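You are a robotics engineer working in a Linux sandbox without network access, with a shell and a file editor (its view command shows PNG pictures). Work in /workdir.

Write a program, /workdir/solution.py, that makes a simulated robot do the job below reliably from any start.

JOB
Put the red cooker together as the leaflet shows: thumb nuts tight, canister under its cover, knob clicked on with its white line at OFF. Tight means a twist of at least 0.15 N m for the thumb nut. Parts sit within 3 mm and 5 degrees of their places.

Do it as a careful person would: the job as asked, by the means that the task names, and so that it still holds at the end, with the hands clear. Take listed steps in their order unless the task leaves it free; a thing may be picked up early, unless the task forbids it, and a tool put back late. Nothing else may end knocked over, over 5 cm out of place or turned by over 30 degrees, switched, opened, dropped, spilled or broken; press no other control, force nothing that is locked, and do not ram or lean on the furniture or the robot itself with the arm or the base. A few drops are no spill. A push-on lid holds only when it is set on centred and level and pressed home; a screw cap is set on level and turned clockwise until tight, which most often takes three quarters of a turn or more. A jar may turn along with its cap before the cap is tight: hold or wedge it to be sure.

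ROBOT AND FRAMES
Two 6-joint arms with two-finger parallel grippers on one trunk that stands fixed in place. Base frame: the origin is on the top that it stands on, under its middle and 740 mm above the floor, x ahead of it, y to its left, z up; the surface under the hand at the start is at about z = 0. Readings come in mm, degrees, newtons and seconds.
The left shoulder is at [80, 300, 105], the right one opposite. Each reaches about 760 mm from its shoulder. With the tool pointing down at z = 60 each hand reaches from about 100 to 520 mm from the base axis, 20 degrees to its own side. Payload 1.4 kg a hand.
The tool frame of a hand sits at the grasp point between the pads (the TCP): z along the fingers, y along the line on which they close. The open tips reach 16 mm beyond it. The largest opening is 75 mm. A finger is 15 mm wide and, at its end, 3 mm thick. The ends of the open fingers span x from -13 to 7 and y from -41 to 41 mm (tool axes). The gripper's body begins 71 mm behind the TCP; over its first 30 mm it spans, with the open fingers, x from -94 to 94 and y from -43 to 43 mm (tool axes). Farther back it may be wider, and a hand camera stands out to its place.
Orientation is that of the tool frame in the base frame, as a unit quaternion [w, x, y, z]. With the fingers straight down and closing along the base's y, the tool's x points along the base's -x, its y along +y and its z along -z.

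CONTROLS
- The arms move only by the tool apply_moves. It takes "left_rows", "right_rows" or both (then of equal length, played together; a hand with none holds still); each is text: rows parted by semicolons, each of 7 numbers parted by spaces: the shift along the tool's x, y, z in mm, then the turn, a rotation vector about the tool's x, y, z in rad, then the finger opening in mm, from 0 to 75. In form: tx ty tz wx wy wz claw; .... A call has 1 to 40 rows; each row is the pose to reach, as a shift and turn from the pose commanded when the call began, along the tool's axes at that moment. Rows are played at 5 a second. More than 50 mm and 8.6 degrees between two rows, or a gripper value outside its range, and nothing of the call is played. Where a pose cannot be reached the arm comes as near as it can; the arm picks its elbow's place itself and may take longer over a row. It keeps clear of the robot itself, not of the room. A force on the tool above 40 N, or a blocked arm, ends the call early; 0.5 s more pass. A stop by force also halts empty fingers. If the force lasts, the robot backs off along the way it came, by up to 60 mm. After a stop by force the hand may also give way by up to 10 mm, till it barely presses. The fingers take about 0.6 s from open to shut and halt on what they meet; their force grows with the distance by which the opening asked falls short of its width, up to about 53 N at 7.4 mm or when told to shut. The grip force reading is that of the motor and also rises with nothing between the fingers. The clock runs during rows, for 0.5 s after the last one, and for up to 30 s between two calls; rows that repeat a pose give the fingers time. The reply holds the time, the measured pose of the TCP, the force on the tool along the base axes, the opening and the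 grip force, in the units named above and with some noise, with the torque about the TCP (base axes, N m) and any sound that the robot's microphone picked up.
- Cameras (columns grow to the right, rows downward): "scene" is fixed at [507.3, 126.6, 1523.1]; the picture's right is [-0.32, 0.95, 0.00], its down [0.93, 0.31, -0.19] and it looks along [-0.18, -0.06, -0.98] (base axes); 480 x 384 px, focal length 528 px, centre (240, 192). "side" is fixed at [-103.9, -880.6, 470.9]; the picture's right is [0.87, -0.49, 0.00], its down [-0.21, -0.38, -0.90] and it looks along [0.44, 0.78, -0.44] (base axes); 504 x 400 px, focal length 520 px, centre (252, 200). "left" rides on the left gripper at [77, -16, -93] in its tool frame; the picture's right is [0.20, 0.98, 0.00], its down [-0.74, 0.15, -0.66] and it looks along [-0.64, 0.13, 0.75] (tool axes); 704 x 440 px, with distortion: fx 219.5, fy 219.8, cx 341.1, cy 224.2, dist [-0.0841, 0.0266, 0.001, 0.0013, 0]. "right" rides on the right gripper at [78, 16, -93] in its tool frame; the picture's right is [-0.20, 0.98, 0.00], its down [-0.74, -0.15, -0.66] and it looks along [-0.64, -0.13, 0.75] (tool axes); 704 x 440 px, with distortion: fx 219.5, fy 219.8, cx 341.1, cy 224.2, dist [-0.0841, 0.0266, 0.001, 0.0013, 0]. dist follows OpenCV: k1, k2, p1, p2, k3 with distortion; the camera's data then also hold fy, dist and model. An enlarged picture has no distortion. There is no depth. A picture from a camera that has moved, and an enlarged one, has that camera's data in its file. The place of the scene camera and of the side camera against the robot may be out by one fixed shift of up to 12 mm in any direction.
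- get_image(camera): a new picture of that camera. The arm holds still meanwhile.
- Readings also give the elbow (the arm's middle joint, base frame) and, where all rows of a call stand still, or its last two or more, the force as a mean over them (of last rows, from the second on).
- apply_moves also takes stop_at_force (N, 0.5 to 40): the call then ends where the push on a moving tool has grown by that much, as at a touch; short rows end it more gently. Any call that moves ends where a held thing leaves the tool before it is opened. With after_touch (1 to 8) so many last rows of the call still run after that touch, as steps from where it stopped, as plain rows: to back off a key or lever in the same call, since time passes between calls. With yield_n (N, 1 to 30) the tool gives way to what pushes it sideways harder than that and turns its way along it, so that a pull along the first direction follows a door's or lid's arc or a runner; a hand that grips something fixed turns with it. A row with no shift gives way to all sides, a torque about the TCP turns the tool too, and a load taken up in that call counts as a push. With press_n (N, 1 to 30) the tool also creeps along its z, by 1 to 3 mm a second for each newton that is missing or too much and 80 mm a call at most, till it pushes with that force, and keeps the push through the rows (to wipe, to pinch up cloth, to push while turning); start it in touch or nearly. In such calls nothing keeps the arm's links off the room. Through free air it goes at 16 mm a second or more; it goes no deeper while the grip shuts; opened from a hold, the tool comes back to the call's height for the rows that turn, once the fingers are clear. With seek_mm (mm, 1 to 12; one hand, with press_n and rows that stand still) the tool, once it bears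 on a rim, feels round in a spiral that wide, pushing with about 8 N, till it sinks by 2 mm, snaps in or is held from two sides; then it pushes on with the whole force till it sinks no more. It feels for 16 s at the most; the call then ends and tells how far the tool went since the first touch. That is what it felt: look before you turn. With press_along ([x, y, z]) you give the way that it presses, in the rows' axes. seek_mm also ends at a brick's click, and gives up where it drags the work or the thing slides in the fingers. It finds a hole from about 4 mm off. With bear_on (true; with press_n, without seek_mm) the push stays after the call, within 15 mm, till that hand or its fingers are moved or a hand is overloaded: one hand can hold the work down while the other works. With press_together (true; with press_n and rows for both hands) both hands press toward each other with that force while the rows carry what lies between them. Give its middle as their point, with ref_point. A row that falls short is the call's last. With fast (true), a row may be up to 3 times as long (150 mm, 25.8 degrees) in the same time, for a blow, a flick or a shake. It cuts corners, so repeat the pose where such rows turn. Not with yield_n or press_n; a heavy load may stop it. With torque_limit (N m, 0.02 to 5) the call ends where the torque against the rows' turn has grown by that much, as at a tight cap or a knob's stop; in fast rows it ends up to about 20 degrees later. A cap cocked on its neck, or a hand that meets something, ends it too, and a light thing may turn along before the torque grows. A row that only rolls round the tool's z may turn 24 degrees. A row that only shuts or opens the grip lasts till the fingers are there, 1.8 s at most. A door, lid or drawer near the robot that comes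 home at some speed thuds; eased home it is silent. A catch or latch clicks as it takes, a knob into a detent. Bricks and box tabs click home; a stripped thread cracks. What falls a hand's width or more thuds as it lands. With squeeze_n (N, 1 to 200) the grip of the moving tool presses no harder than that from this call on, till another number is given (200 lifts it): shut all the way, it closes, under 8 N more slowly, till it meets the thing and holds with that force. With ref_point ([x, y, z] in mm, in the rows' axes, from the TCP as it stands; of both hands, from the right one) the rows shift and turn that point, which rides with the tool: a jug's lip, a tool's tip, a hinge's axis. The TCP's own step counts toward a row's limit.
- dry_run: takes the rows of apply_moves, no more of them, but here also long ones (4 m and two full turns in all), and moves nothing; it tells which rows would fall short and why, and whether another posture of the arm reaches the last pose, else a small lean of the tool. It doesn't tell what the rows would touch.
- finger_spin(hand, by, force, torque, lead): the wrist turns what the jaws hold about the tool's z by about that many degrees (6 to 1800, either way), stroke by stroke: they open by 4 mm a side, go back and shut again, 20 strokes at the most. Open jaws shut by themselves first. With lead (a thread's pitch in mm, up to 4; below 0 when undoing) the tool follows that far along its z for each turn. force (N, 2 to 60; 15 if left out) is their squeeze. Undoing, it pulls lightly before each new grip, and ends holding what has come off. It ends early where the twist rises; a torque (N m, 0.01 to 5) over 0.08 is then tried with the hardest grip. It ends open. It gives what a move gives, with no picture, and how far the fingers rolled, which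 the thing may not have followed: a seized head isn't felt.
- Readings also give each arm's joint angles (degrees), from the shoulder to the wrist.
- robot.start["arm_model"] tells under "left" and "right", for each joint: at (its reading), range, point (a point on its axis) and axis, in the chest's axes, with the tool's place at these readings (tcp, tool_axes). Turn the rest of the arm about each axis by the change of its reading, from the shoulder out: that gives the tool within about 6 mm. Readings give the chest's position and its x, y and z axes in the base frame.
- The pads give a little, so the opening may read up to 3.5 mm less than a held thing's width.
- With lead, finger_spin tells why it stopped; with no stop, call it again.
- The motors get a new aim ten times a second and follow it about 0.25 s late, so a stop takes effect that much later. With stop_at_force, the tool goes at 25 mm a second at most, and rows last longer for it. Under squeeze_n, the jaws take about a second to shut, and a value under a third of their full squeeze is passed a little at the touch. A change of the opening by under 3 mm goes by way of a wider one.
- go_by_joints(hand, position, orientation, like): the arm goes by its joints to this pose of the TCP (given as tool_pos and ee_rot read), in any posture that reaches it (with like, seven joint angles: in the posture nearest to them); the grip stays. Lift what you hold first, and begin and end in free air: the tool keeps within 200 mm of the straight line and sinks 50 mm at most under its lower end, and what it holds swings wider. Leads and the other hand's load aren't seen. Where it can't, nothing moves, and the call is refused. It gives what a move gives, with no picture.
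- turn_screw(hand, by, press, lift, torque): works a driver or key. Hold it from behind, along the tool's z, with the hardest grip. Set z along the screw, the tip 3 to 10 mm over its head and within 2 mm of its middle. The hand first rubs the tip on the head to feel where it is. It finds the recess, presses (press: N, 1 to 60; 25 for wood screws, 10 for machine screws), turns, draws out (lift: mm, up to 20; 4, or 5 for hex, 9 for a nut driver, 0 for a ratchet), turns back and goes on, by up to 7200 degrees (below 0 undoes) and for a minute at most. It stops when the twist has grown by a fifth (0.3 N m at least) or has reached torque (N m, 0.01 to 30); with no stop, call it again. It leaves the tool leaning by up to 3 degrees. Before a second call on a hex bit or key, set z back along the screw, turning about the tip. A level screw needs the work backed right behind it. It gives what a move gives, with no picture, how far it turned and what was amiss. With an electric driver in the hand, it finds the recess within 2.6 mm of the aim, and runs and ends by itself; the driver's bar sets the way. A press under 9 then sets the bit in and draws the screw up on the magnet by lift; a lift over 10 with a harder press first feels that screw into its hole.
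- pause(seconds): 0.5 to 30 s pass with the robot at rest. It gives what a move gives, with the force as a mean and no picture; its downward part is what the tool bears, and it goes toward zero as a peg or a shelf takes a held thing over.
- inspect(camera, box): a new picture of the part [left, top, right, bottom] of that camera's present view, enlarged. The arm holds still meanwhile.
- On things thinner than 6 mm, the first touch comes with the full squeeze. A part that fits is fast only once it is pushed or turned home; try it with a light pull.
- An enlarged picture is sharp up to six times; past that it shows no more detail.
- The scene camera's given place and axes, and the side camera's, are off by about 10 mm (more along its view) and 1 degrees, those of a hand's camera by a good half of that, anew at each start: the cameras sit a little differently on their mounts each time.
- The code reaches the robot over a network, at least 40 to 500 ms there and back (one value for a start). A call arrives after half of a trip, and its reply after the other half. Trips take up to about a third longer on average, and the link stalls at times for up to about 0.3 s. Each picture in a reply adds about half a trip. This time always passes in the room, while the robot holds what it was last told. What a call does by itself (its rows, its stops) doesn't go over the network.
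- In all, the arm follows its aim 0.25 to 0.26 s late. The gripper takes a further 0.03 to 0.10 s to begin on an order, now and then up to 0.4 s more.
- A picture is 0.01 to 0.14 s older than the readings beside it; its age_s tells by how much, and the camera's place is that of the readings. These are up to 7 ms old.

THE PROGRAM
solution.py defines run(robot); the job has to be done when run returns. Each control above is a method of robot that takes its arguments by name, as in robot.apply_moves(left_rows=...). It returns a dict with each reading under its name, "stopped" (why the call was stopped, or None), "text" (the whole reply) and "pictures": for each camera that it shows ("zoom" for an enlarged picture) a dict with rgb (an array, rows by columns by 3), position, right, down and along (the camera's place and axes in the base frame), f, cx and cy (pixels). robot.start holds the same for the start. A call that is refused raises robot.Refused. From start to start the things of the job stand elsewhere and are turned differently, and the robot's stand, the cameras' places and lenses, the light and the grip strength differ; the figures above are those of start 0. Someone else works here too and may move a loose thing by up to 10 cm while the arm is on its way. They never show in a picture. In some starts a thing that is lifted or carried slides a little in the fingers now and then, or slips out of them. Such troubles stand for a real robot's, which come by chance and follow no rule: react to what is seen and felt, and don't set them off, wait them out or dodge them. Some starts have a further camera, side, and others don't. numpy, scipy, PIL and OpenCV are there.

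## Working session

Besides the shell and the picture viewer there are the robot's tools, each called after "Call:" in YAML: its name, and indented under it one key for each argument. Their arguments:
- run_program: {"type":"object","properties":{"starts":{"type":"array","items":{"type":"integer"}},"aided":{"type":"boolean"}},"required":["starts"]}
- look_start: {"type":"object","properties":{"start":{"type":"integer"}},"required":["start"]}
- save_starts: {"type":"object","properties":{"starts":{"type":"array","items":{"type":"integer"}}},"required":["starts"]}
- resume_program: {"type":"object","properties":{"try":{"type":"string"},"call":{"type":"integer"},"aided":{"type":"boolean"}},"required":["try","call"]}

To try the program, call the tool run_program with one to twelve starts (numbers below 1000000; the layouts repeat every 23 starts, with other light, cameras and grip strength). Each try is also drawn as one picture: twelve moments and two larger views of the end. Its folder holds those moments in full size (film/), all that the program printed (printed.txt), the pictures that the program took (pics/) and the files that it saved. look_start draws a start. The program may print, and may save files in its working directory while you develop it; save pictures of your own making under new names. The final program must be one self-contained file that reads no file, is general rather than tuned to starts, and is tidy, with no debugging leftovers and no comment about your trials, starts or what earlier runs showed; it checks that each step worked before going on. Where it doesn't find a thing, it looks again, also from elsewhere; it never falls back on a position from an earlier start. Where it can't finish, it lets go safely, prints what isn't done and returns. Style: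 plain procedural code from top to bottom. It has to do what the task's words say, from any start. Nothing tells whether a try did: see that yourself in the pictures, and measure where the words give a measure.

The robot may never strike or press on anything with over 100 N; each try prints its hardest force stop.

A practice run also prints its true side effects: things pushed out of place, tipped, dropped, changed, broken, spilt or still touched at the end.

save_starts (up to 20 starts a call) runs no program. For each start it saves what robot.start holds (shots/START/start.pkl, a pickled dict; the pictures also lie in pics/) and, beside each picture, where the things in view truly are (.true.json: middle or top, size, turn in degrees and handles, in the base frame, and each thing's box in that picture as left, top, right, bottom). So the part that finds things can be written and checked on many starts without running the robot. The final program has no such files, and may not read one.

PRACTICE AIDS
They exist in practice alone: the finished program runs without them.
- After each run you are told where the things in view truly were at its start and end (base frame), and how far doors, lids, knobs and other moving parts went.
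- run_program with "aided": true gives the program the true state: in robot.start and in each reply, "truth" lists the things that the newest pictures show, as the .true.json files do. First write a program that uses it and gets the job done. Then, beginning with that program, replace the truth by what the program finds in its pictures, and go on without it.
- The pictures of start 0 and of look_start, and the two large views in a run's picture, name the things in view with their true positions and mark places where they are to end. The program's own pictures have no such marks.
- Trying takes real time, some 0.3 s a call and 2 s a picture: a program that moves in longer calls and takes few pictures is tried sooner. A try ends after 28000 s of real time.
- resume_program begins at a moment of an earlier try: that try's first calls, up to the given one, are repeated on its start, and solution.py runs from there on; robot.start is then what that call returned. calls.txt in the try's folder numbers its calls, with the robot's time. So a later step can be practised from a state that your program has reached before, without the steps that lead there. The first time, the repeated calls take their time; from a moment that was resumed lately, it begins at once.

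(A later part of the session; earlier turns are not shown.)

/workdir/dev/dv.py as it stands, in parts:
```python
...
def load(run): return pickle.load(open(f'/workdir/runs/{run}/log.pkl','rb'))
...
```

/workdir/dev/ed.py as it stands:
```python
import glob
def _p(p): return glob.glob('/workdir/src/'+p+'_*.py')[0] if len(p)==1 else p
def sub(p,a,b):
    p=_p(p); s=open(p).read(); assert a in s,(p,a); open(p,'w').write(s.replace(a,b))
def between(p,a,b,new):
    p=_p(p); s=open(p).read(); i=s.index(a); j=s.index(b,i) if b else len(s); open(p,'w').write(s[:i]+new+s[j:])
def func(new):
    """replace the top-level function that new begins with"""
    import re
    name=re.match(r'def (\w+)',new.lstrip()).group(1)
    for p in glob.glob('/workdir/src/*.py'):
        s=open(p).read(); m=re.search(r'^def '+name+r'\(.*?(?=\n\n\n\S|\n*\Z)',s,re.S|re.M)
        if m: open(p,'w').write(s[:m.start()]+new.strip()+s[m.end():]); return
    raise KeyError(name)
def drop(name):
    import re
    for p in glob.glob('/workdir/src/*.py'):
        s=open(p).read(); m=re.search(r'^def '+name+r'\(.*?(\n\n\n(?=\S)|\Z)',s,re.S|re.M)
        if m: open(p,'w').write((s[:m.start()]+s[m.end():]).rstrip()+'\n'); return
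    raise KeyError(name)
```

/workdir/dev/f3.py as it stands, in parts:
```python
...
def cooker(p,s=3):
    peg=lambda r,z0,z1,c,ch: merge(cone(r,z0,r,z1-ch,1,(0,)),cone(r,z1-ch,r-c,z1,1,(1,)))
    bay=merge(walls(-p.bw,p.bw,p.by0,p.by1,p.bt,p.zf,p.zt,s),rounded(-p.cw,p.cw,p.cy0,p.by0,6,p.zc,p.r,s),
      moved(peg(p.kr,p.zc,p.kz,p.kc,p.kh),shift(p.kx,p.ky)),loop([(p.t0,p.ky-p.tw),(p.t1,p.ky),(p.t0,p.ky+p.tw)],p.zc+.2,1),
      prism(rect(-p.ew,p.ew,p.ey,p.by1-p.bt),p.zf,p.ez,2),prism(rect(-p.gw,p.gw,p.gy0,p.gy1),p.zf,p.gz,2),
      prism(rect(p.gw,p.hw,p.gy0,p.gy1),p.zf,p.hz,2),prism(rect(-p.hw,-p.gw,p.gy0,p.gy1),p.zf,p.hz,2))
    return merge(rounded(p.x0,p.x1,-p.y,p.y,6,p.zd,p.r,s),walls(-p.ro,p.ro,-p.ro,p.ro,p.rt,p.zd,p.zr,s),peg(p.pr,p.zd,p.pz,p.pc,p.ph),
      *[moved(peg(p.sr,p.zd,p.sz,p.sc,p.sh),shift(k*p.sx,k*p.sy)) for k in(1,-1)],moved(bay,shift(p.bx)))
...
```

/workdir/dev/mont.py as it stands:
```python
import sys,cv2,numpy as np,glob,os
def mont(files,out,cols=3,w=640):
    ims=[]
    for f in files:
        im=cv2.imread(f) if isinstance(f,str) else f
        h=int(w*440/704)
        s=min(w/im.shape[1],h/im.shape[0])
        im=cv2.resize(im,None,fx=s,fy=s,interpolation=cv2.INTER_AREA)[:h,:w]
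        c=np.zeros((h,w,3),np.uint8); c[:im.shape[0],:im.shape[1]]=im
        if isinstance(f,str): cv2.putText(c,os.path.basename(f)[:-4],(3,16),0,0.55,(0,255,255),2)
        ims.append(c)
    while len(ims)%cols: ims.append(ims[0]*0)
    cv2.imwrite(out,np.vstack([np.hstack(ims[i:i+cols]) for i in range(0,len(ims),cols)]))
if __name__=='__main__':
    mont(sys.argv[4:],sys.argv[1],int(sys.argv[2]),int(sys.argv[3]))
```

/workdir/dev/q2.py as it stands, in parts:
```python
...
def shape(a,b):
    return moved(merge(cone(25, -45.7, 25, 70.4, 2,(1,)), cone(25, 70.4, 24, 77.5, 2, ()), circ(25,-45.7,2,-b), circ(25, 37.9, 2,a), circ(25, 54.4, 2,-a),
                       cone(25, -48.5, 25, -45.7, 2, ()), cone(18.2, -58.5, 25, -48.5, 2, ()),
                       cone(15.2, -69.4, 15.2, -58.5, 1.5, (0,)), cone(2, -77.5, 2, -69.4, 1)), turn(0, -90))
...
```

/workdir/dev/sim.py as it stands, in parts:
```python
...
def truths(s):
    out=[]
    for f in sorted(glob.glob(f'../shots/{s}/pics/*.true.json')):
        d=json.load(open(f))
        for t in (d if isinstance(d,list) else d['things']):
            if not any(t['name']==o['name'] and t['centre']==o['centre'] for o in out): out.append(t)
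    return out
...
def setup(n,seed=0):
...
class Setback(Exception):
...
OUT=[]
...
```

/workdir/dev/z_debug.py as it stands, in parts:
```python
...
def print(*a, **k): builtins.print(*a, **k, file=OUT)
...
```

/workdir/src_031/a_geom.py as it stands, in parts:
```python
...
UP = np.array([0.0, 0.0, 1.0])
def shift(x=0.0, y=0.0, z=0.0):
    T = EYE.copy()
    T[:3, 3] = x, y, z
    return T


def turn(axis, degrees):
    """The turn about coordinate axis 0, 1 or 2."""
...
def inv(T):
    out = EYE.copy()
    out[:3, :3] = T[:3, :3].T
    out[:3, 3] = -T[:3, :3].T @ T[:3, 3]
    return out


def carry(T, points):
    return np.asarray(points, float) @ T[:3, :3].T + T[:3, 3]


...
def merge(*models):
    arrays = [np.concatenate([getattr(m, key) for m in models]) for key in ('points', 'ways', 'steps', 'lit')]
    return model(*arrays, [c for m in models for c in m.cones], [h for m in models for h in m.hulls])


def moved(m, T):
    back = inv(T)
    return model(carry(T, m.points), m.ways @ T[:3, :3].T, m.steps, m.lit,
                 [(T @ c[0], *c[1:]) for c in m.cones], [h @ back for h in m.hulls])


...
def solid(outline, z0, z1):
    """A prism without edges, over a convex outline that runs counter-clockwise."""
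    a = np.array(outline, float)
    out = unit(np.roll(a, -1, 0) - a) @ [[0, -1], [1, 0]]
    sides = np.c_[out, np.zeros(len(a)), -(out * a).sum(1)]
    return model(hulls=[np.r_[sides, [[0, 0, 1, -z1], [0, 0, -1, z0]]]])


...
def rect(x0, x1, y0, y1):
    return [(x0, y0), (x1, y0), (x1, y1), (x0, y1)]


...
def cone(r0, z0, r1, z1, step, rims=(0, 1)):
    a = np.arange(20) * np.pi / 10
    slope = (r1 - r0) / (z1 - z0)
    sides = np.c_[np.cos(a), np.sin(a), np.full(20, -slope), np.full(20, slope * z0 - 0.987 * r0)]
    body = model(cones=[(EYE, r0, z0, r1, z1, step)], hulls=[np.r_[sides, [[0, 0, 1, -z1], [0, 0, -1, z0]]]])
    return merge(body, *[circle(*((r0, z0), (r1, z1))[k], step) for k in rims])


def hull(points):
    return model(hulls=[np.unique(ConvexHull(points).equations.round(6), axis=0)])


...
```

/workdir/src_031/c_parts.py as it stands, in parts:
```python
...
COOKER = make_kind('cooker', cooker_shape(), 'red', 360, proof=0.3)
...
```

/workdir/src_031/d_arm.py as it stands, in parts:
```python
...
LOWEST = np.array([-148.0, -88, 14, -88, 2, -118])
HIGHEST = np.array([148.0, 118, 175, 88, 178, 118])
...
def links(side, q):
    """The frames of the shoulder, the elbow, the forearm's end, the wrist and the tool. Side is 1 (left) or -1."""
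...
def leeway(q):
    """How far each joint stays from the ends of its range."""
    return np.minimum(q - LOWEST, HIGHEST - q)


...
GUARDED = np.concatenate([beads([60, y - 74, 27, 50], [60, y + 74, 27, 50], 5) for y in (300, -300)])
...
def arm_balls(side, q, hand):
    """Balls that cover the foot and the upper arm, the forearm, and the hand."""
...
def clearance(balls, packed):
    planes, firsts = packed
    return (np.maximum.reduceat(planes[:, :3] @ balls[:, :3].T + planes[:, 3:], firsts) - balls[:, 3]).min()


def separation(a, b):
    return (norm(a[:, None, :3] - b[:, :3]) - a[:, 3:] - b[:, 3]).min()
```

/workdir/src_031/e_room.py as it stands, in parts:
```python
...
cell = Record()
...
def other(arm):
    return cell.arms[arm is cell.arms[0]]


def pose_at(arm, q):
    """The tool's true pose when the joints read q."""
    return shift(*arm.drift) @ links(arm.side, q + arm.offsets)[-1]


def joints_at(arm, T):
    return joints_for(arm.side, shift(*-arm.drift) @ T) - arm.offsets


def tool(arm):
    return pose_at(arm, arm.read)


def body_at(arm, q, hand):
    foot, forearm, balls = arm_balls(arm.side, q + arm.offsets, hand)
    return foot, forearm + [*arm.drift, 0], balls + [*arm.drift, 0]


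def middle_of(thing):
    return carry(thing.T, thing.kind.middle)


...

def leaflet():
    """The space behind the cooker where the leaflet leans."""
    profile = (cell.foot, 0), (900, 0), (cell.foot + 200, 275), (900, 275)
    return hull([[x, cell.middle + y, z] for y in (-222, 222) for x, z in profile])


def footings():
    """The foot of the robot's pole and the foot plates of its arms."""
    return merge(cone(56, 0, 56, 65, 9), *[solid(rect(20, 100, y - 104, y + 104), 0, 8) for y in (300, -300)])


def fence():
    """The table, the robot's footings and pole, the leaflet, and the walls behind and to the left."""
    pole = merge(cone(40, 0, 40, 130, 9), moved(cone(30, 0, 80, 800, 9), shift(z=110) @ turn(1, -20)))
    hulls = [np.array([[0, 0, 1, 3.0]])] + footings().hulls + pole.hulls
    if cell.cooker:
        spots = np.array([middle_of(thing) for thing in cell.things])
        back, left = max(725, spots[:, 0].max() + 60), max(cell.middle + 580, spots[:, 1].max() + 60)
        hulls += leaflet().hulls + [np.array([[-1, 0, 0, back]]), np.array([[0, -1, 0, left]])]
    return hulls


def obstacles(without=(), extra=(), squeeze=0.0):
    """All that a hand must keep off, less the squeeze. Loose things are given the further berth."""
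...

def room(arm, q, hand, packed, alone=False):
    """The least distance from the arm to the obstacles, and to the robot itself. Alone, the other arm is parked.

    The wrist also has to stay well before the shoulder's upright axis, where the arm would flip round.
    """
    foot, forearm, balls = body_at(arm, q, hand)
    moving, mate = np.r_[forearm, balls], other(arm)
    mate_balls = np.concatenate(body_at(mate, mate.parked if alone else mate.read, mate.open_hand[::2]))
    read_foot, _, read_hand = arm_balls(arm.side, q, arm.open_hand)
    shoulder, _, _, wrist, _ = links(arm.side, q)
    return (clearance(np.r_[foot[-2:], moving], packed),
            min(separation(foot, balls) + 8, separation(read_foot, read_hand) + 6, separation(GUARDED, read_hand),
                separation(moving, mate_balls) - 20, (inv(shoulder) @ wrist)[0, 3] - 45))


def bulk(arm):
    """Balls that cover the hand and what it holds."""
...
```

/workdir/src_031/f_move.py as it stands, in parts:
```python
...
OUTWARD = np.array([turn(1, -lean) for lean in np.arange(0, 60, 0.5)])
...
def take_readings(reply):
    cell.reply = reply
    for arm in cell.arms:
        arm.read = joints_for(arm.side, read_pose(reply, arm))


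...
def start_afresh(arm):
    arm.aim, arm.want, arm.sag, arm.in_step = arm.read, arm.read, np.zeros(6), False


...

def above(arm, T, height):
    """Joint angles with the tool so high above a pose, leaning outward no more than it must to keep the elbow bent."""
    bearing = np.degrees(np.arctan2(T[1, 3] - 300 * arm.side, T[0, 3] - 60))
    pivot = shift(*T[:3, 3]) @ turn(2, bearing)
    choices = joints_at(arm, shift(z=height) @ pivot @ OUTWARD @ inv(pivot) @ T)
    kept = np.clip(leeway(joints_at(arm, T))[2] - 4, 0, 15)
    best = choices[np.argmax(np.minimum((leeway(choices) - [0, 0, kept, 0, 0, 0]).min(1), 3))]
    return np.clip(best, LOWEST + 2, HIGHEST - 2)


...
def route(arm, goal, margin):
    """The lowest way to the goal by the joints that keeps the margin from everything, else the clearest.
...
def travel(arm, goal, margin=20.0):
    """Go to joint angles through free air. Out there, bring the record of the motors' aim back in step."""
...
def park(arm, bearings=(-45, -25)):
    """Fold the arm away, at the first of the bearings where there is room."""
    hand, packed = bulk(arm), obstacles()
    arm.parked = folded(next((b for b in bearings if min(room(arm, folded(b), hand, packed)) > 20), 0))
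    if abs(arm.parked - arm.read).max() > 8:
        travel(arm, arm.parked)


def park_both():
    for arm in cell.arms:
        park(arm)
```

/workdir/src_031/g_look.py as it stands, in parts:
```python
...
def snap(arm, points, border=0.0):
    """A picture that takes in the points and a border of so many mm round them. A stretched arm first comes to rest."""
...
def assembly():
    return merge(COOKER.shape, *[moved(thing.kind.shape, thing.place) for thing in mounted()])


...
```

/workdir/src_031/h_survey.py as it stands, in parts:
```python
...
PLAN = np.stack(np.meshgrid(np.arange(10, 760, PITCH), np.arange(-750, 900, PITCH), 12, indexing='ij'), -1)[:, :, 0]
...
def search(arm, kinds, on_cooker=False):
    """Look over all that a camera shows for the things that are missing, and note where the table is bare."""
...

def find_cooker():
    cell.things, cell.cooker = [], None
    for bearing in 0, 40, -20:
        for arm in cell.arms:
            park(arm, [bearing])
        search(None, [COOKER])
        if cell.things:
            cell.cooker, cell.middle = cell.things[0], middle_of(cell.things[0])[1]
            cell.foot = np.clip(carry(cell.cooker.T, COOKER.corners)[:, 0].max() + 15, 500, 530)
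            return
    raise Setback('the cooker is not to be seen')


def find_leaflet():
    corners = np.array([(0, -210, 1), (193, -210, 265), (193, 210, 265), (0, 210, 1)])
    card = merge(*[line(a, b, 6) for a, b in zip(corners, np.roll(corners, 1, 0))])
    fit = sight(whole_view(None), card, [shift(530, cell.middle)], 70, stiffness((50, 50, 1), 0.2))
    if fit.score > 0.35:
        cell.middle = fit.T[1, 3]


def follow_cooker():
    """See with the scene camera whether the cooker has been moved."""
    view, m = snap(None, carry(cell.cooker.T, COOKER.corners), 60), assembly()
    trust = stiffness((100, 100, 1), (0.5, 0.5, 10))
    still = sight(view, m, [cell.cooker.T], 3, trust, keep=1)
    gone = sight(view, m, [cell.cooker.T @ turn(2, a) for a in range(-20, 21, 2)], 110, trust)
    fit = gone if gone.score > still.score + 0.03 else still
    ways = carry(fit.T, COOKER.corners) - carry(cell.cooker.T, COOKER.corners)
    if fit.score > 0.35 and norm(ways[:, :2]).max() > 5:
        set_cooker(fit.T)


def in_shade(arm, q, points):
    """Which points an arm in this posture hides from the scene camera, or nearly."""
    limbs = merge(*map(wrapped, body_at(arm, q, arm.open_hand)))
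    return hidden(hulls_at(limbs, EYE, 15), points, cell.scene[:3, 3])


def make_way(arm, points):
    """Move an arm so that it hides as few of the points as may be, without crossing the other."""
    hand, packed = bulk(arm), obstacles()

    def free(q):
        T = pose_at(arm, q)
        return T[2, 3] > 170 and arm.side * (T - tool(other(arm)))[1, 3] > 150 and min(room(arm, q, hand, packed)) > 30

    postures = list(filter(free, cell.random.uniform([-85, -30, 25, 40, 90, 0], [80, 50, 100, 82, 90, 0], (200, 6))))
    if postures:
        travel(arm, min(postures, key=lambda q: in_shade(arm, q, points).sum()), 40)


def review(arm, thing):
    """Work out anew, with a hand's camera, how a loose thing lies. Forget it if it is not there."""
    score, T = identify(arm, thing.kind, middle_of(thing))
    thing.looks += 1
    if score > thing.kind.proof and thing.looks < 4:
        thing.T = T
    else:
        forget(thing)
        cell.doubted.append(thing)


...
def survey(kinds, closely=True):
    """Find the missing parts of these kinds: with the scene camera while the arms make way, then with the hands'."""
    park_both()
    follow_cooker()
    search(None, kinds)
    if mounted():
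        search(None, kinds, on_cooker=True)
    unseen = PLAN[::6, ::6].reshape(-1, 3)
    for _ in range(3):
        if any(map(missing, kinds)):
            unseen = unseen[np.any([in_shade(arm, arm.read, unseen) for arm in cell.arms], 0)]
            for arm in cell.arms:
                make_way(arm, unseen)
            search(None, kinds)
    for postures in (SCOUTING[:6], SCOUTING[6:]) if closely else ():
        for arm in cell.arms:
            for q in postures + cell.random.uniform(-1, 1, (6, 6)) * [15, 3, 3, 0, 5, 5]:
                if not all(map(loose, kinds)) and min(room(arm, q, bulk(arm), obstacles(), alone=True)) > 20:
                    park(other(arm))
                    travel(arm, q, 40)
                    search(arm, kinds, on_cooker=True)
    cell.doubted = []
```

```bash
cd /workdir/dev && cat > t2.py <<'EOF'
from ed import *
func('''def room(arm, q, hand, packed, alone=False):
    """The least distance from the arm to the obstacles, and to the robot itself. Alone, the other arm is parked.

    The wrist also has to stay well before the shoulder's upright axis, where the arm would flip round.
    """
    foot, forearm, balls = body_at(arm, q, hand)
    moving, mate = np.r_[forearm, balls], other(arm)
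    mate_balls = np.concatenate(body_at(mate, mate.parked if alone else mate.read, mate.open_hand[::2]))
    mate_balls[:, 3] += np.where(mate_balls[:, 2] > 110, 42, 20)
    read_foot, _, read_hand = arm_balls(arm.side, q, arm.open_hand)
    wrist = turn(2, arm.side * q[0]) @ shift(-60, -300 * arm.side) @ links(arm.side, q)[3]
    return (clearance(np.r_[foot[-2:], moving], packed),
            min(separation(foot, balls) + 8, separation(read_foot, read_hand) + 6, separation(GUARDED, read_hand),
                separation(moving, mate_balls), wrist[0, 3] - 30))''')
func('''def above(arm, T, height):
    """Joint angles with the tool so high above a pose, leaning outward no more than it must to keep the elbow bent."""
    bearing = np.degrees(np.arctan2(T[1, 3] - 300 * arm.side, T[0, 3] - 60))
    pivot, below = shift(*T[:3, 3]) @ turn(2, bearing), joints_at(arm, T)
    choices = joints_at(arm, shift(z=height) @ pivot @ OUTWARD @ inv(pivot) @ T)
    choices = choices[abs(choices[:, 0] - below[0]) < 30]
    kept = np.clip(leeway(below)[2] - 4, 0, 15)
    best = choices[np.argmax(np.minimum((leeway(choices) - [0, 0, kept, 0, 0, 0]).min(1), 3))]
    return np.clip(best, LOWEST + 2, HIGHEST - 2)''')
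func('''def leaflet():
    """The space behind the cooker where the leaflet leans. Until the cooker is found, that may be anywhere."""
    profile, half = ((cell.foot, 0), (900, 0), (cell.foot + 200, 275), (900, 275)), 222 if cell.cooker else 900
    return hull([[x, cell.middle + y, z] for y in (-half, half) for x, z in profile])''')
func('''def fence():
    """The table, the robot's footings and pole, the leaflet, and the walls behind and to the left.

    Until the cooker is found, the whole table counts as being as high as it.
    """
    pole = merge(cone(40, 0, 40, 130, 9), moved(cone(30, 0, 80, 800, 9), shift(z=110) @ turn(1, -20)))
    back, left = np.max([(725, cell.middle + 580)] + [middle_of(thing)[:2] + 60 for thing in cell.things], 0)
    planes = np.array([[0, 0, 1, 3 if cell.cooker else -85], [-1, 0, 0, back], [0, -1, 0, left]], float)
    return [*planes[:, None], *merge(footings(), pole, leaflet()).hulls]''')
func('''def make_way(arm, points):
    """Move an arm so that it hides as few of the points as may be, without crossing the other."""
    hand, packed = bulk(arm), obstacles()

    def free(q):
        T = pose_at(arm, q)
        apart = arm.side * (T - tool(other(arm)))[1, 3]
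        return 170 < T[2, 3] < 420 and apart > 150 and min(room(arm, q, hand, packed)) > 35

    postures = list(filter(free, cell.random.uniform([-95, -45, 35, 25, 90, 0], [80, 55, 130, 82, 90, 0], (400, 6))))
    if postures:
        travel(arm, min(postures, key=lambda q: in_shade(arm, q, points).sum()), 40)


def clear_view(points):
    """Have an arm make way if it hides many of the points."""
    for arm in cell.arms:
        if in_shade(arm, arm.read, points).mean() > 0.35:
            make_way(arm, points)''')
# order: shade helpers before their users
s=open('/workdir/src/h_survey.py').read()
i,j,k=s.index('def find_cooker'),s.index('def in_shade'),s.index('def review')
open('/workdir/src/h_survey.py','w').write(s[:i]+s[j:k]+s[i:j]+s[k:])
func('''def find_cooker():
    """Look for the cooker with the arms folded in several ways, and kept from hiding the middle of the table."""
    cell.things, cell.cooker, cell.middle, cell.foot = [], None, 0.0, 500.0
    ahead = PLAN[(abs(PLAN[..., :2] - [340, 50]) < [190, 250]).all(-1)][::53] + 40 * UP
    for bearing in 0, 40, -20:
        for arm in cell.arms:
            park(arm, [bearing])
        clear_view(ahead)
        search(None, [COOKER])
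        if cell.things:
            cell.cooker, cell.middle = cell.things[0], middle_of(cell.things[0])[1]
            cell.foot = np.clip(carry(cell.cooker.T, COOKER.corners)[:, 0].max() + 15, 500, 530)
            return
    raise Setback('the cooker is not to be seen')


def cooker_picture(border):
    """The scene camera's picture of the cooker, with the arms out of the way."""
    park_both()
    clear_view(carry(cell.cooker.T, COOKER.shape.points[::10]))
    return snap(None, carry(cell.cooker.T, COOKER.corners), border)''')
sub('h',"view, m = snap(None, carry(cell.cooker.T, COOKER.corners), 60), assembly()","view, m = cooker_picture(60), assembly()")
sub('h',"""    park_both()
    follow_cooker()""","    follow_cooker()")
sub('j',"""    park_both()
    view = snap(None, carry(cell.cooker.T, COOKER.corners), 30)
""","    view = cooker_picture(30)\n")
EOF
python3 t2.py; cat sim.py | head -70; cat p45.py
```

```text
"""offline kinematic sim: python3 sim.py seed layouts..."""
from dv import *
import dv,time,json,traceback
KN = {'red cooker': COOKER, 'drip pan': PAN, 'thumb nut': NUT, 'burner base': BASE, 'flame ring': RING, 'burner cap': CAP, 'pot prong': PRONG, 'control knob': KNOB, 'blue gas canister': CANISTER, 'canister cover': COVER}
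def truths(s):
    out=[]
    for f in sorted(glob.glob(f'../shots/{s}/pics/*.true.json')):
        d=json.load(open(f))
        for t in (d if isinstance(d,list) else d['things']):
            if not any(t['name']==o['name'] and t['centre']==o['centre'] for o in out): out.append(t)
    return out
def tpose(t):
    k = KN[t['name']]; x, y, z = t['centre']
    if k is COOKER: return shift(x, y) @ turn(2, t['yaw']) @ shift(-46.3)
    return shift(x, y, z) @ turn(2, t['yaw']) @ turn(0,t['tilt'] if t['tilt']>60 else 0) @ shift(*-k.middle)
class Fake:
    Refused=KeyError
    def __init__(s,n): s.start=pickle.load(open(f'../shots/{n}/start.pkl','rb')); s.n=0
def setup(n,seed=0):
    wake(Fake(n)); R=np.random.default_rng(seed*100+n); ts=truths(n)
    cell.things=[make_thing(KN[t['name']],tpose(t)) for t in ts if t['name'] in KN]; cell.cooker=[t for t in cell.things if t.kind is COOKER][0]
    cell.middle=middle_of(cell.cooker)[1]; cell.foot=np.clip(carry(cell.cooker.T, COOKER.corners)[:, 0].max() + 15, 500, 530)
    cell.bare[:]=(abs(PLAN[...,1]-cell.middle)<570)
    for t in ts:
        if 'board' in t['name']:
            d=(abs(PLAN[...,:2]-t['centre'][:2])-[170,130]).max(-1); cell.bare&=abs(d)>10
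    cell.fixtures = [hulls_at(solid(rect(-8, 32, -7, 7), -8, 16), t.T)[0] for t in loose(PRONG)]+[hulls_at(solid(rect(-28, 28, -55, 55), -37, -12), t.T)[0] for t in loose(CANISTER)]
    cell.reply=dict(cell.reply)
    for a in cell.arms:
        if seed: a.offsets=R.normal(0,1,6)*[.6,.6,.6,2,2,2]; a.drift=R.normal(0,3,3)+(links(a.side, READY)[-1] - links(a.side, READY + a.offsets)[-1])[:3, 3]
        a.read=folded(-30); start_afresh(a); a.in_step=True
    return ts
def play(arm,aims,pace=30,**o):
    arm.aim=arm.read=np.array(aims[-1]); cell.reply[arm.name+'_finger_gap']=max(arm.gap,arm.width if arm.gap==0 else 0); return True
def screw(arm,seat,grip):
    f,l=stroke_range(arm,arm.held,seat,grip); OUT.append('s%d'%(f-l)); arm.held.T=cell.cooker.T@seat; arm.held=None; set_gap(arm,40)
_sink=sink
def sink(arm,goal,step,push,steer=False):
    if arm.held and sys._getframe(1).f_code.co_name=='set_down': goal=shift(z=12)@goal
    if sys._getframe(1).f_code.co_name=='engage': goal=shift(z=2)@goal
    return _sink(arm,goal,step,push,steer)
_sd=set_down
def set_down(plan,s=1): _sd(plan); plan.thing.T=plan.end
_ps=plan_step
def plan_step(kind,seats):
    p=_ps(kind,seats)
    if p.cost<1e9: OUT.append('%s%s:%s%.0f/%d'%('' if p.seated else '~',kind.name.split()[-1][:4],p.arm.name[0].upper(),p.cost,np.degrees(np.arcsin(-p.grip[2, 0])).round()))
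    return p
class Setback(Exception):
    def __init__(s,t): OUT.append('<<%s @%s>>'%(t,'/'.join(f.name for f in traceback.extract_stack()[-4:-1]))); super().__init__(t)
def survey(*a,**k):
    for a in cell.arms: park(a)
nop=lambda *a,**k:None
OUT=[]
vars(dv).update(play=play,screw=screw,sink=sink,set_down=set_down,plan_step=plan_step,Setback=Setback,survey=survey,review=nop,print=nop,ask=nop,look_at=nop,look_in_hand=nop,look_at_cooker=nop,look_at_seat=nop,sits=lambda *a:True,click_on=lambda arm,*a:let_go(arm))
if __name__=='__main__':
    only=os.environ.get('ONLY')
    for n in sys.argv[2:]:
        setup(int(n),int(sys.argv[1])); OUT.clear(); t0=time.time()
        for kind,seats in STEPS:
            if missing(kind): OUT.append('(no %s)'%kind.name); continue
            if only and kind.name.split()[-1] not in only or not do_step(kind,seats):
                if not only or kind.name.split()[-1] in only: OUT.append('FAILED')
                for th,s in zip(loose(kind),[s for s in seats if not holder_of(kind,s)]): th.place=s; set_cooker(cell.cooker.T)
                for a in cell.arms: a.held=None
        o=[x for i,x in enumerate(OUT) if not x.startswith('<<') or x not in OUT[:i]]
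        print(n,'%.0fs'%(time.time()-t0),' '.join(o)[:700],flush=True)
import dv
_sv,_rv=dv.survey,dv.review
from sim import *
dv.survey,dv.review=_sv,_rv
setup(2,1); N=[0]
def inspect(camera,box):
    N[0]+=1
    arm=next((a for a in cell.arms if a.name==camera),None)
    T=links(arm.side,arm.read)[-1]@arm.given_mount if arm else cell.given_scene
    rgb=np.random.default_rng(0).integers(150,156,(440,704,3)).astype(np.uint8)
    return dict(pictures=dict(zoom=dict(rgb=rgb,position=T[:3,3],right=T[:3,0],down=T[:3,1],along=T[:3,2],f=300.,cx=352.,cy=220.)))
cell.robot.inspect=inspect
t0=time.time()
for k in (KNOB,BASE,PAN,PRONG,CANISTER): examine(loose(k)[0]); print(k.name,len(cell.doubted),N,time.time()-t0)
_tr=travel
def tr(a,q,*x): print(a.name,q.round(),pose_at(a,q)[:3,3].round()); _tr(a,q,*x)
dv.travel=tr
forget(loose(BASE)[0]); dv.survey([BASE]); print(N,OUT,time.time()-t0)
```

```bash
cd /workdir/dev && cat > p55.py <<'EOF'
from sim import *
_tr=travel
def tr(a,q,*x):
    p,sh=route(a,q,*(x or (20,))); OUT.append('%s%s[%d,%.0f]'%(a.name[0],q.round().astype(int)[:4],len(p),sh)); _tr(a,q,*x)
dv.travel=tr
for cam in ([-313,-930,928],[-306,-1078,1454],[461,-920,1204],[-84,-366,949],[-196,530,968],[0,-900,900],[-300,-600,900],[507,127,1523],[-193,-56,1456],[20,328,1144],[-300,900,900]):
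    setup(16,0); cell.scene=shift(*cam); OUT.clear(); t0=time.time()
    things,ck=cell.things,cell.cooker; pts=carry(ck.T,COOKER.shape.points[::10]); mid=cell.middle
    take_readings(cell.robot.start)
    for a in cell.arms: start_afresh(a)
    cell.things, cell.cooker, cell.middle, cell.foot = [], None, 0.0, 500.0
    ahead = PLAN[(abs(PLAN[..., :2] - [340, 50]) < [190, 250]).all(-1)][::53] + 40 * UP
    sh=lambda p:'%.2f'%np.any([in_shade(a,a.read,p) for a in cell.arms],0).mean()
    for b in (0,40,-20)[:3 if cam[0]==-313 else 1]:
        for a in cell.arms: park(a,[b])
        OUT.append('|'+sh(ahead)); clear_view(ahead); OUT.append('-> '+sh(ahead)+' cooker '+sh(pts)+'|')
    cell.things,cell.cooker,cell.middle=things,ck,mid
    park_both(); OUT.append(sh(pts)); clear_view(pts); OUT.append(sh(pts)); park_both()
    print(cam,len(ahead),'%.0fs'%(time.time()-t0),*OUT)
EOF
python3 p55.py; (python3 sim.py 6 0 1 2 3 4 5 6 7 8 9 10 > ../tmp/s1.txt 2>&1 &) ; (python3 sim.py 6 11 12 13 14 15 16 17 18 19 20 21 22 > ../tmp/s2.txt 2>&1 &)
```

```text
[-313, -930, 928] 398 2s l[  0 -55 138  25][1,0] r[  0 -55 138  25][1,0] |0.96 r[-29  39  38  81][1,0] -> 0.31 cooker 0.51| l[ 40 -55 138  25][1,0] r[ 40 -55 138  25][1,0] |0.71 r[-56  43  45  29][1,0] -> 0.14 cooker 0.13| l[-20 -55 138  25][1,0] r[-20 -55 138  25][1,0] |0.88 r[-58  46  43  31][1,0] -> 0.08 cooker 0.05| l[-45 -55 138  25][1,0] r[-45 -55 138  25][1,0] 1.00 r[-59  43  45  29][1,0] 0.11 r[-45 -55 138  25][1,0]
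[-306, -1078, 1454] 398 1s l[  0 -55 138  25][1,0] r[  0 -55 138  25][1,0] |0.45 r[-74  29  45  70][1,0] -> 0.06 cooker 0.01| l[-45 -55 138  25][1,0] r[-45 -55 138  25][1,0] 0.32 0.32
[461, -920, 1204] 398 0s l[  0 -55 138  25][1,0] r[  0 -55 138  25][1,0] |0.19 -> 0.19 cooker 0.19| l[-45 -55 138  25][1,0] r[-45 -55 138  25][1,0] 0.00 0.00
[-84, -366, 949] 398 0s l[  0 -55 138  25][1,0] r[  0 -55 138  25][1,0] |0.10 -> 0.10 cooker 0.00| l[-45 -55 138  25][1,0] r[-45 -55 138  25][1,0] 0.00 0.00
[-196, 530, 968] 398 1s l[  0 -55 138  25][1,0] r[  0 -55 138  25][1,0] |0.50 l[-15  38  36  78][1,0] -> 0.29 cooker 0.15| l[-45 -55 138  25][1,0] r[-45 -55 138  25][1,0] 0.15 0.15
[0, -900, 900] 398 1s l[  0 -55 138  25][1,0] r[  0 -55 138  25][1,0] |0.82 r[-92 -13 112  39][1,0] -> 0.19 cooker 0.00| l[-45 -55 138  25][1,0] r[-45 -55 138  25][1,0] 0.47 r[-94  -5  97  52][1,0] 0.00 r[-45 -55 138  25][1,0]
[-300, -600, 900] 398 1s l[  0 -55 138  25][1,0] r[  0 -55 138  25][1,0] |0.47 r[-74  29  45  70][1,0] -> 0.02 cooker 0.00| l[-45 -55 138  25][1,0] r[-45 -55 138  25][1,0] 0.68 r[-64  33  60  39][1,0] 0.00 r[-45 -55 138  25][1,0]
[507, 127, 1523] 398 0s l[  0 -55 138  25][1,0] r[  0 -55 138  25][1,0] |0.06 -> 0.06 cooker 0.00| l[-45 -55 138  25][1,0] r[-45 -55 138  25][1,0] 0.00 0.00
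[-193, -56, 1456] 398 0s l[  0 -55 138  25][1,0] r[  0 -55 138  25][1,0] |0.06 -> 0.06 cooker 0.00| l[-45 -55 138  25][1,0] r[-45 -55 138  25][1,0] 0.00 0.00
[20, 328, 1144] 398 0s l[  0 -55 138  25][1,0] r[  0 -55 138  25][1,0] |0.19 -> 0.19 cooker 0.07| l[-45 -55 138  25][1,0] r[-45 -55 138  25][1,0] 0.00 0.00
[-300, 900, 900] 398 1s l[  0 -55 138  25][1,0] r[  0 -55 138  25][1,0] |0.90 l[70 15 78 49][1,0] -> 0.42 cooker 0.45| l[-45 -55 138  25][1,0] r[-45 -55 138  25][1,0] 1.00 l[66 16 50 60][1,0] 0.47 l[-45 -55 138  25][1,0]
```

```bash
cd /workdir/dev && python3 - <<'EOF'
import cv2,glob
from mont import mont
ims=[]
for n in range(23):
    im=cv2.imread(f'../shots/{n}/pics/000_scene.png'); cv2.putText(im,str(n),(5,30),0,1,(0,255,255),2); ims.append(im)
mont(ims,'/workdir/tmp/a.png',6,330)
EOF
```

```text
(no output)
```

View /workdir/tmp/a.png

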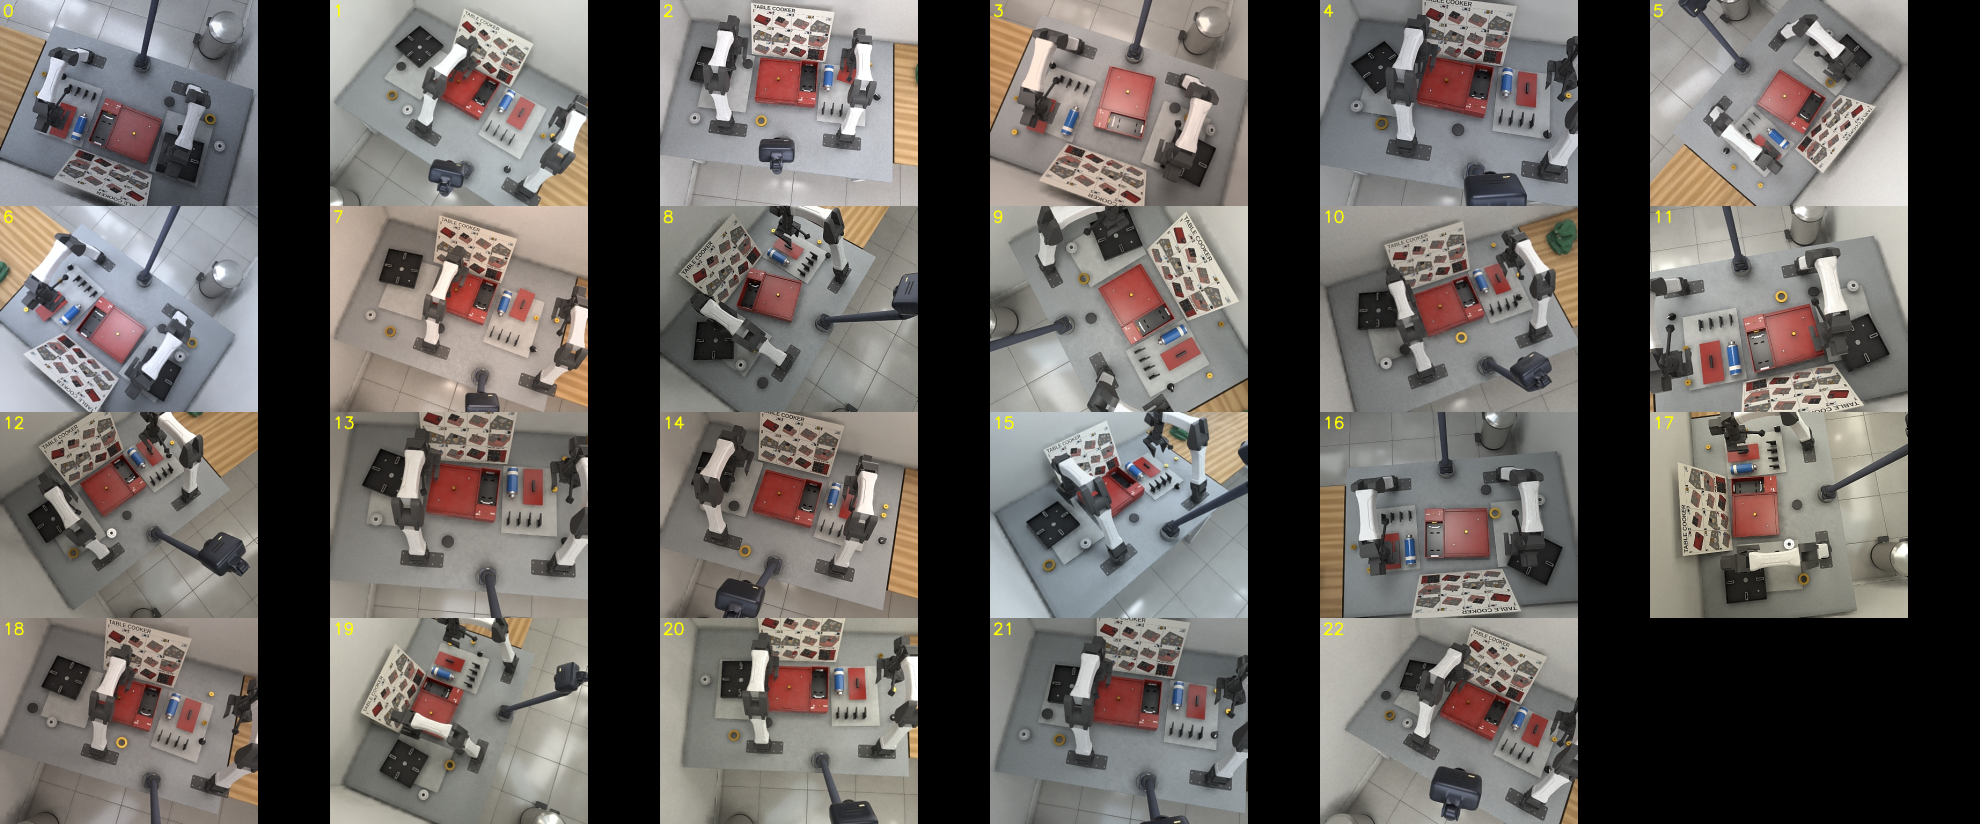

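```bash
cd /workdir/dev && cat > p56.py <<'EOF'
from sim import *
A=np.zeros((3,3));b=np.zeros(3); ims=[]
for d in sorted(glob.glob('/workdir/shots/*'))+sorted(glob.glob('/workdir/runs/0[23]*')):
  n=int(d.split('/')[-1].split('start')[-1].split('_')[0])
  for c in ('scene','side'):
    if not os.path.exists(d+f'/pics/000_{c}.json'): continue
    p=json.load(open(d+f'/pics/000_{c}.json')); im=cv2.imread(d+f'/pics/000_{c}.png').astype(float)
    m=(im[...,1]>1.35*im[...,2]+5)&(im[...,1]>1.12*im[...,0])
    m=cv2.morphologyEx(m.astype(np.uint8),cv2.MORPH_OPEN,np.ones((5,5)))
    if m.sum()<500: continue
    ck=[t for t in truths(n%23) if t['name']=='red cooker'][0]['centre']
    y,x=np.nonzero(m); P=np.array(p['position'])
    D=np.c_[(x-p['cx'])/p['f'],(y-p['cy'])/p['f'],np.ones(len(x))]@np.array([p['right'],p['down'],p['along']])
    o=[]
    for z in (100,200):
        X=P+D*((z-P[2])/D[:,2:]); o.append((z,X[:,0].min().round(),X[:,0].max().round(),(X[:,1].max()-ck[1]).round()))
    print(n,c,P.round(),m.sum(),*[np.array(x) for x in o]); ims.append(im.astype(np.uint8))
EOF
python3 p56.py; cat ../tmp/s1.txt ../tmp/s2.txt
```

```text
1 side [  267. -1133.   421.] 1389 [ 100.  425.  552. -830.] [ 200.  375.  463. -998.]
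10 scene [-153.  281. 1462.] 1125 [ 100.  427.  612. -695.] [ 200.  385.  556. -628.]
19 side [ -552. -1930.   617.] 943 [ 100.  319.  644. -735.] [ 200.  151.  413. -990.]
5 side [-301. -861. 1068.] 530 [ 100.  394.  496. -735.] [ 200.  322.  413. -750.]
9 side [-154.  361.  928.] 891 [ 100.  402.  604. -632.] [ 200.  335.  512. -503.]
1 side [  267. -1133.   421.] 1389 [ 100.  425.  552. -830.] [ 200.  375.  463. -998.]
5 side [-301. -861. 1068.] 530 [ 100.  394.  496. -735.] [ 200.  322.  413. -750.]
9 side [-154.  361.  928.] 891 [ 100.  402.  604. -632.] [ 200.  335.  512. -503.]
1 side [  267. -1133.   421.] 1389 [ 100.  425.  552. -830.] [ 200.  375.  463. -998.]
25 side [ -961. -1753.   930.] 1044 [ 100.  326.  652. -704.] [ 200.  170.  457. -833.]
28 scene [ -306. -1078.  1454.] 541 [ 100.  411.  592. -749.] [ 200.  358.  526. -775.]
48 side [ -112. -1230.   596.] 1280 [ 100.  330.  422. -761.] [ 200.  241.  314. -860.]
51 scene [ 412.  -72. 1209.] 1089 [ 100.  464.  637. -680.] [ 200.  459.  617. -627.]
63 scene [ -65.  202. 1111.] 605 [ 100.  428.  591. -692.] [ 200.  379.  526. -607.]
72 scene [ 471.  222. 1170.] 516 [ 100.  459.  579. -653.] [ 200.  460.  569. -575.]
73 side [   18. -1205.   523.] 2475 [ 100.  372.  570. -766.] [ 200.  288.  439. -902.]
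79 side [ -318. -1010.   703.] 1018 [ 100.  332.  446. -755.] [ 200.  224.  320. -809.]
89 scene [ 428.  560. 1516.] 1269 [ 100.  458.  630. -639.] [ 200.  456.  616. -564.]
89 side [ -446. -1501.   525.] 1419 [ 100.  292.  645. -718.] [ 200.  118.  388. -934.]
108 side [-1127. -1477.  1064.] 1097 [ 100.  343.  660. -741.] [ 200.  191.  475. -820.]
109 scene [ -23.  153. 1134.] 609 [ 100.  405.  572. -700.] [ 200.  363.  514. -620.]
111 scene [ 592.  471. 1454.] 602 [ 100.  475.  595. -624.] [ 200.  484.  595. -553.]
111 side [ -360. -1486.   477.] 776 [ 100.  296.  597. -756.] [ 200.  122.  343. -983.]
79 side [ -318. -1010.   703.] 1018 [ 100.  332.  446. -755.] [ 200.  224.  320. -809.]
155 scene [  43.  138. 1156.] 1519 [ 100.  445.  618. -666.] [ 200.  407.  563. -593.]
```

```bash
cd /workdir/dev && cat > t3.py <<'EOF'
from ed import *
func('''def fence():
    """The table, the walls behind and to the left, what stands to the right, the robot's fixed parts and the leaflet.

    Until the cooker is found, the whole table counts as being as high as it.
    """
    pole = merge(cone(40, 0, 40, 130, 9), moved(cone(30, 0, 80, 800, 9), shift(z=110) @ turn(1, -20)))
    back, left = np.max([(725, cell.middle + 580)] + [middle_of(thing)[:2] + 60 for thing in cell.things], 0)
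    top, right = (-3, cell.middle - 720) if cell.cooker else (85, -560)
    planes = np.array([[0, 0, 1, -top], [-1, 0, 0, back], [0, -1, 0, left]], float)
    return [*planes[:, None], *merge(solid(rect(300, 900, -1500, right), 0, 180), footings(), pole, leaflet()).hulls]''')
EOF
python3 t3.py; python3 p55.py | cut -c1-400 | head -3; cat ../tmp/s1.txt ../tmp/s2.txt; pgrep -f sim.py
```

```text
[-313, -930, 928] 398 2s l[  0 -55 138  25][1,0] r[  0 -55 138  25][1,0] |0.96 r[-74  29  45  70][1,0] -> 0.35 cooker 0.60| l[ 40 -55 138  25][1,0] r[ 40 -55 138  25][1,0] |0.71 r[-77  36  50  28][3,0] -> 0.21 cooker 0.31| l[-20 -55 138  25][1,0] r[-20 -55 138  25][1,0] |0.88 r[-94  30  52  53][1,0] -> 0.25 cooker 0.49| l[-45 -55 138  25][1,0] r[-45 -55 138  25][1,0] 1.00 r[-58  39  35  37][1,0] 0
[-306, -1078, 1454] 398 1s l[  0 -55 138  25][1,0] r[  0 -55 138  25][1,0] |0.45 r[-74  29  45  70][1,0] -> 0.06 cooker 0.01| l[-45 -55 138  25][1,0] r[-45 -55 138  25][1,0] 0.32 0.32
[461, -920, 1204] 398 0s l[  0 -55 138  25][1,0] r[  0 -55 138  25][1,0] |0.19 -> 0.19 cooker 0.19| l[-45 -55 138  25][1,0] r[-45 -55 138  25][1,0] 0.00 0.00
0 38s pan:L1/5 nut:R1/20 s90 nut:R1/25 s90 base:L0/5 ring:L0/10 cap:L1/10 pron:R1/20 pron:L3/10 pron:R1/20 pron:R1/20 pron:L3/20 pron:R2/20 ~knob:R3/-5 knob:R0/5 cani:R2/5 cove:R0/10
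1 44s pan:L1/5 ~nut:R2/10 nut:L0/10 s150 ~nut:R2/10 nut:L0/10 s150 base:L0/0 ring:L0/10 cap:L0/10 pron:L3/5 pron:L2/0 pron:L1/15 pron:L1/5 ~knob:R4/-5 knob:L1/15 cani:L2/15 cove:L3/30
2 65s pan:L1/0 nut:R0/15 s150 ~nut:R10/-55 nut:L0/10 s150 base:L0/10 ring:L0/0 cap:L0/5 pron:R1/15 pron:R1/10 pron:R2/30 pron:R4/35 knob:R0/5 cani:R3/5 cove:R0/5
3 32s pan:L1/0 nut:R0/10 s150 nut:R1/25 s150 base:L0/10 ring:L0/10 cap:L0/5 pron:R1/20 pron:R1/5 pron:R1/10 pron:R1/5 knob:R3/5 cani:R3/15 cove:R1/20
4 32s pan:L1/0 ~nut:R3/5 nut:L1/20 s150 ~nut:R2/20 nut:L0/10 s150 base:L0/10 ring:L0/5 cap:L0/10 pron:L3/10 pron:L1/20 pron:L2/30 pron:L1/0 knob:R2/15 ~cani:R4/10 cani:L2/10 cove:R1/25
5 24s pan:L2/20 nut:R0/10 s150 nut:R0/20 s120 base:L0/10 ring:L0/10 cap:L0/10 pron:R1/5 pron:R1/5 pron:R1/20 pron:R1/20 ~knob:R3/5 knob:R1/20 ~cani:R4/10 cani:L2/15 cove:R4/30
6 23s pan:L1/0 nut:R0/20 s135 nut:R1/25 s120 base:L0/10 ring:L0/5 cap:L1/-10 pron:R1/15 pron:R1/15 pron:L3/10 pron:R1/15 pron:L5/30 ~knob:R2/5 knob:R0/5 cani:R2/5 cove:R0/5
7 32s pan:L1/0 nut:L3/35 s150 ~nut:R2/5 nut:L0/10 s150 base:L0/5 ring:L0/10 cap:L4/-25 pron:L1/5 pron:L1/10 pron:L3/10 pron:L1/15 pron:L3/0 ~knob:R3/10 knob:L0/10 cani:L2/10 cove:R2/35
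11 53s pan:L1/5 ~nut:R2/10 nut:L0/10 s150 ~nut:R2/10 nut:L0/10 s150 base:L0/10 ring:L0/10 cap:L0/0 pron:L4/20 pron:L2/25 pron:R4/35 pron:L4/5 ~knob:R3/0 knob:R0/5 cani:R4/15 cove:R1/25
12 54s pan:L2/0 nut:R0/20 s105 ~nut:R11/70 nut:L0/10 s150 base:L0/0 ring:L0/10 cap:L0/10 pron:R1/15 pron:R1/15 pron:L3/15 pron:L3/5 pron:R1/15 pron:R1/15 knob:R0/5 cani:R3/5 cove:R0/5
13 34s pan:L1/0 nut:R2/35 s75 ~nut:R3/25 nut:L0/10 s150 base:L0/10 ring:L0/5 cap:L0/5 pron:L1/15 pron:L2/-5 pron:L3/5 pron:L2/35 pron:L2/25 knob:R3/-10 cani:R3/15 cove:R1/20
14 44s pan:L1/15 nut:R0/15 s120 nut:R1/20 s105 base:L0/10 ~ring:L7/-25 ring:L0/10 cap:L0/10 pron:R1/15 pron:L3/5 pron:R1/15 pron:R5/30 pron:R1/15 knob:R1/5 cani:R2/5 cove:R0/5
15 22s pan:L1/0 nut:R2/35 s75 nut:R2/35 s75 base:L0/5 ring:L0/0 cap:L0/10 pron:L3/15 pron:L3/35 pron:L3/15 pron:R2/30 pron:L1/25 ~knob:R4/-15 knob:L0/10 cani:R2/15 cove:R1/25
16 23s pan:L1/15 nut:R0/20 s90 nut:R1/25 s90 base:L0/10 ring:L0/0 cap:L4/-15 pron:R1/20 pron:L3/5 pron:R2/20 pron:R6/35 pron:R1/20 knob:R1/5 cani:R2/5 cove:R0/10
17 33s pan:L1/0 nut:R2/35 s120 ~nut:R9/65 nut:L0/5 s150 base:L0/10 ring:L0/10 cap:L0/10 pron:R2/25 pron:L4/20 pron:R2/20 pron:R2/20 pron:L6/-20 knob:R0/5 cani:R3/10 cove:R0/15
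18 20s pan:L1/0 nut:L2/35 s150 ~nut:R2/20 nut:L0/10 s150 base:L0/10 ring:L1/0 cap:L1/-10 pron:L2/0 pron:L1/5 pron:L1/10 pron:L3/0 knob:R1/25 cani:L2/15 cove:L2/30
11565
11567
```

```bash
cd /workdir/dev && python3 - <<'EOF'
from ed import *
sub('h',"[80, 55, 130, 82, 90, 0], (400, 6))","[80, 55, 130, 82, 90, 0], (2000, 6))")
sub('h',"uniform([-95, -45, 35, 25, 90, 0]","uniform([-95, -45, 30, 20, 90, 0]")
EOF
python3 p55.py | cut -c1-500; tail -n +9 ../tmp/s1.txt; tail -n +9 ../tmp/s2.txt
```

```text
[-313, -930, 928] 398 6s l[  0 -55 138  25][1,0] r[  0 -55 138  25][1,0] |0.96 r[-86  48  35  32][1,0] -> 0.01 cooker 0.00| l[ 40 -55 138  25][1,0] r[ 40 -55 138  25][1,0] |0.71 r[-80  45  45  28][3,0] -> 0.04 cooker 0.00| l[-20 -55 138  25][1,0] r[-20 -55 138  25][1,0] |0.88 r[-85  45  33  46][1,0] -> 0.05 cooker 0.03| l[-45 -55 138  25][1,0] r[-45 -55 138  25][1,0] 1.00 r[-87  47  31  36][1,0] 0.00 r[-45 -55 138  25][1,0]
[-306, -1078, 1454] 398 2s l[  0 -55 138  25][1,0] r[  0 -55 138  25][1,0] |0.45 r[-84  38  34  42][1,0] -> 0.00 cooker 0.00| l[-45 -55 138  25][1,0] r[-45 -55 138  25][1,0] 0.32 0.32
[461, -920, 1204] 398 0s l[  0 -55 138  25][1,0] r[  0 -55 138  25][1,0] |0.19 -> 0.19 cooker 0.19| l[-45 -55 138  25][1,0] r[-45 -55 138  25][1,0] 0.00 0.00
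[-84, -366, 949] 398 0s l[  0 -55 138  25][1,0] r[  0 -55 138  25][1,0] |0.10 -> 0.10 cooker 0.00| l[-45 -55 138  25][1,0] r[-45 -55 138  25][1,0] 0.00 0.00
[-196, 530, 968] 398 1s l[  0 -55 138  25][1,0] r[  0 -55 138  25][1,0] |0.50 l[-15  38  31  77][1,0] -> 0.30 cooker 0.15| l[-45 -55 138  25][1,0] r[-45 -55 138  25][1,0] 0.15 0.15
[0, -900, 900] 398 3s l[  0 -55 138  25][1,0] r[  0 -55 138  25][1,0] |0.82 r[-86  48  35  32][1,0] -> 0.00 cooker 0.00| l[-45 -55 138  25][1,0] r[-45 -55 138  25][1,0] 0.47 r[-94 -26 120  21][1,0] 0.00 r[-45 -55 138  25][1,0]
[-300, -600, 900] 398 3s l[  0 -55 138  25][1,0] r[  0 -55 138  25][1,0] |0.47 r[-84  38  34  42][1,0] -> 0.00 cooker 0.00| l[-45 -55 138  25][1,0] r[-45 -55 138  25][1,0] 0.68 r[-94  30  47  50][1,0] 0.00 r[-45 -55 138  25][1,0]
[507, 127, 1523] 398 0s l[  0 -55 138  25][1,0] r[  0 -55 138  25][1,0] |0.06 -> 0.06 cooker 0.00| l[-45 -55 138  25][1,0] r[-45 -55 138  25][1,0] 0.00 0.00
[-193, -56, 1456] 398 0s l[  0 -55 138  25][1,0] r[  0 -55 138  25][1,0] |0.06 -> 0.06 cooker 0.00| l[-45 -55 138  25][1,0] r[-45 -55 138  25][1,0] 0.00 0.00
[20, 328, 1144] 398 0s l[  0 -55 138  25][1,0] r[  0 -55 138  25][1,0] |0.19 -> 0.19 cooker 0.07| l[-45 -55 138  25][1,0] r[-45 -55 138  25][1,0] 0.00 0.00
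[-300, 900, 900] 398 3s l[  0 -55 138  25][1,0] r[  0 -55 138  25][1,0] |0.90 l[74 20 58 82][1,0] -> 0.40 cooker 0.42| l[-45 -55 138  25][1,0] r[-45 -55 138  25][1,0] 1.00 l[-12  43  40  61][1,0] 0.31 l[-45 -55 138  25][1,0]
8 29s pan:L1/0 nut:R0/10 s150 nut:R1/25 s105 base:L0/10 ring:L0/10 cap:L0/5 pron:R1/10 pron:R1/20 pron:R2/25 pron:R1/10 ~knob:R3/5 knob:R1/25 ~cani:R4/15 cani:L2/5 cove:R5/35
19 32s pan:L1/0 nut:R3/35 s60 ~nut:R2/10 nut:L0/10 s150 base:L0/0 ring:L0/5 cap:L2/-10 pron:L3/5 pron:L1/15 pron:L2/35 pron:L3/15 pron:L1/25 knob:R2/5 cani:R3/15 cove:R1/20
```

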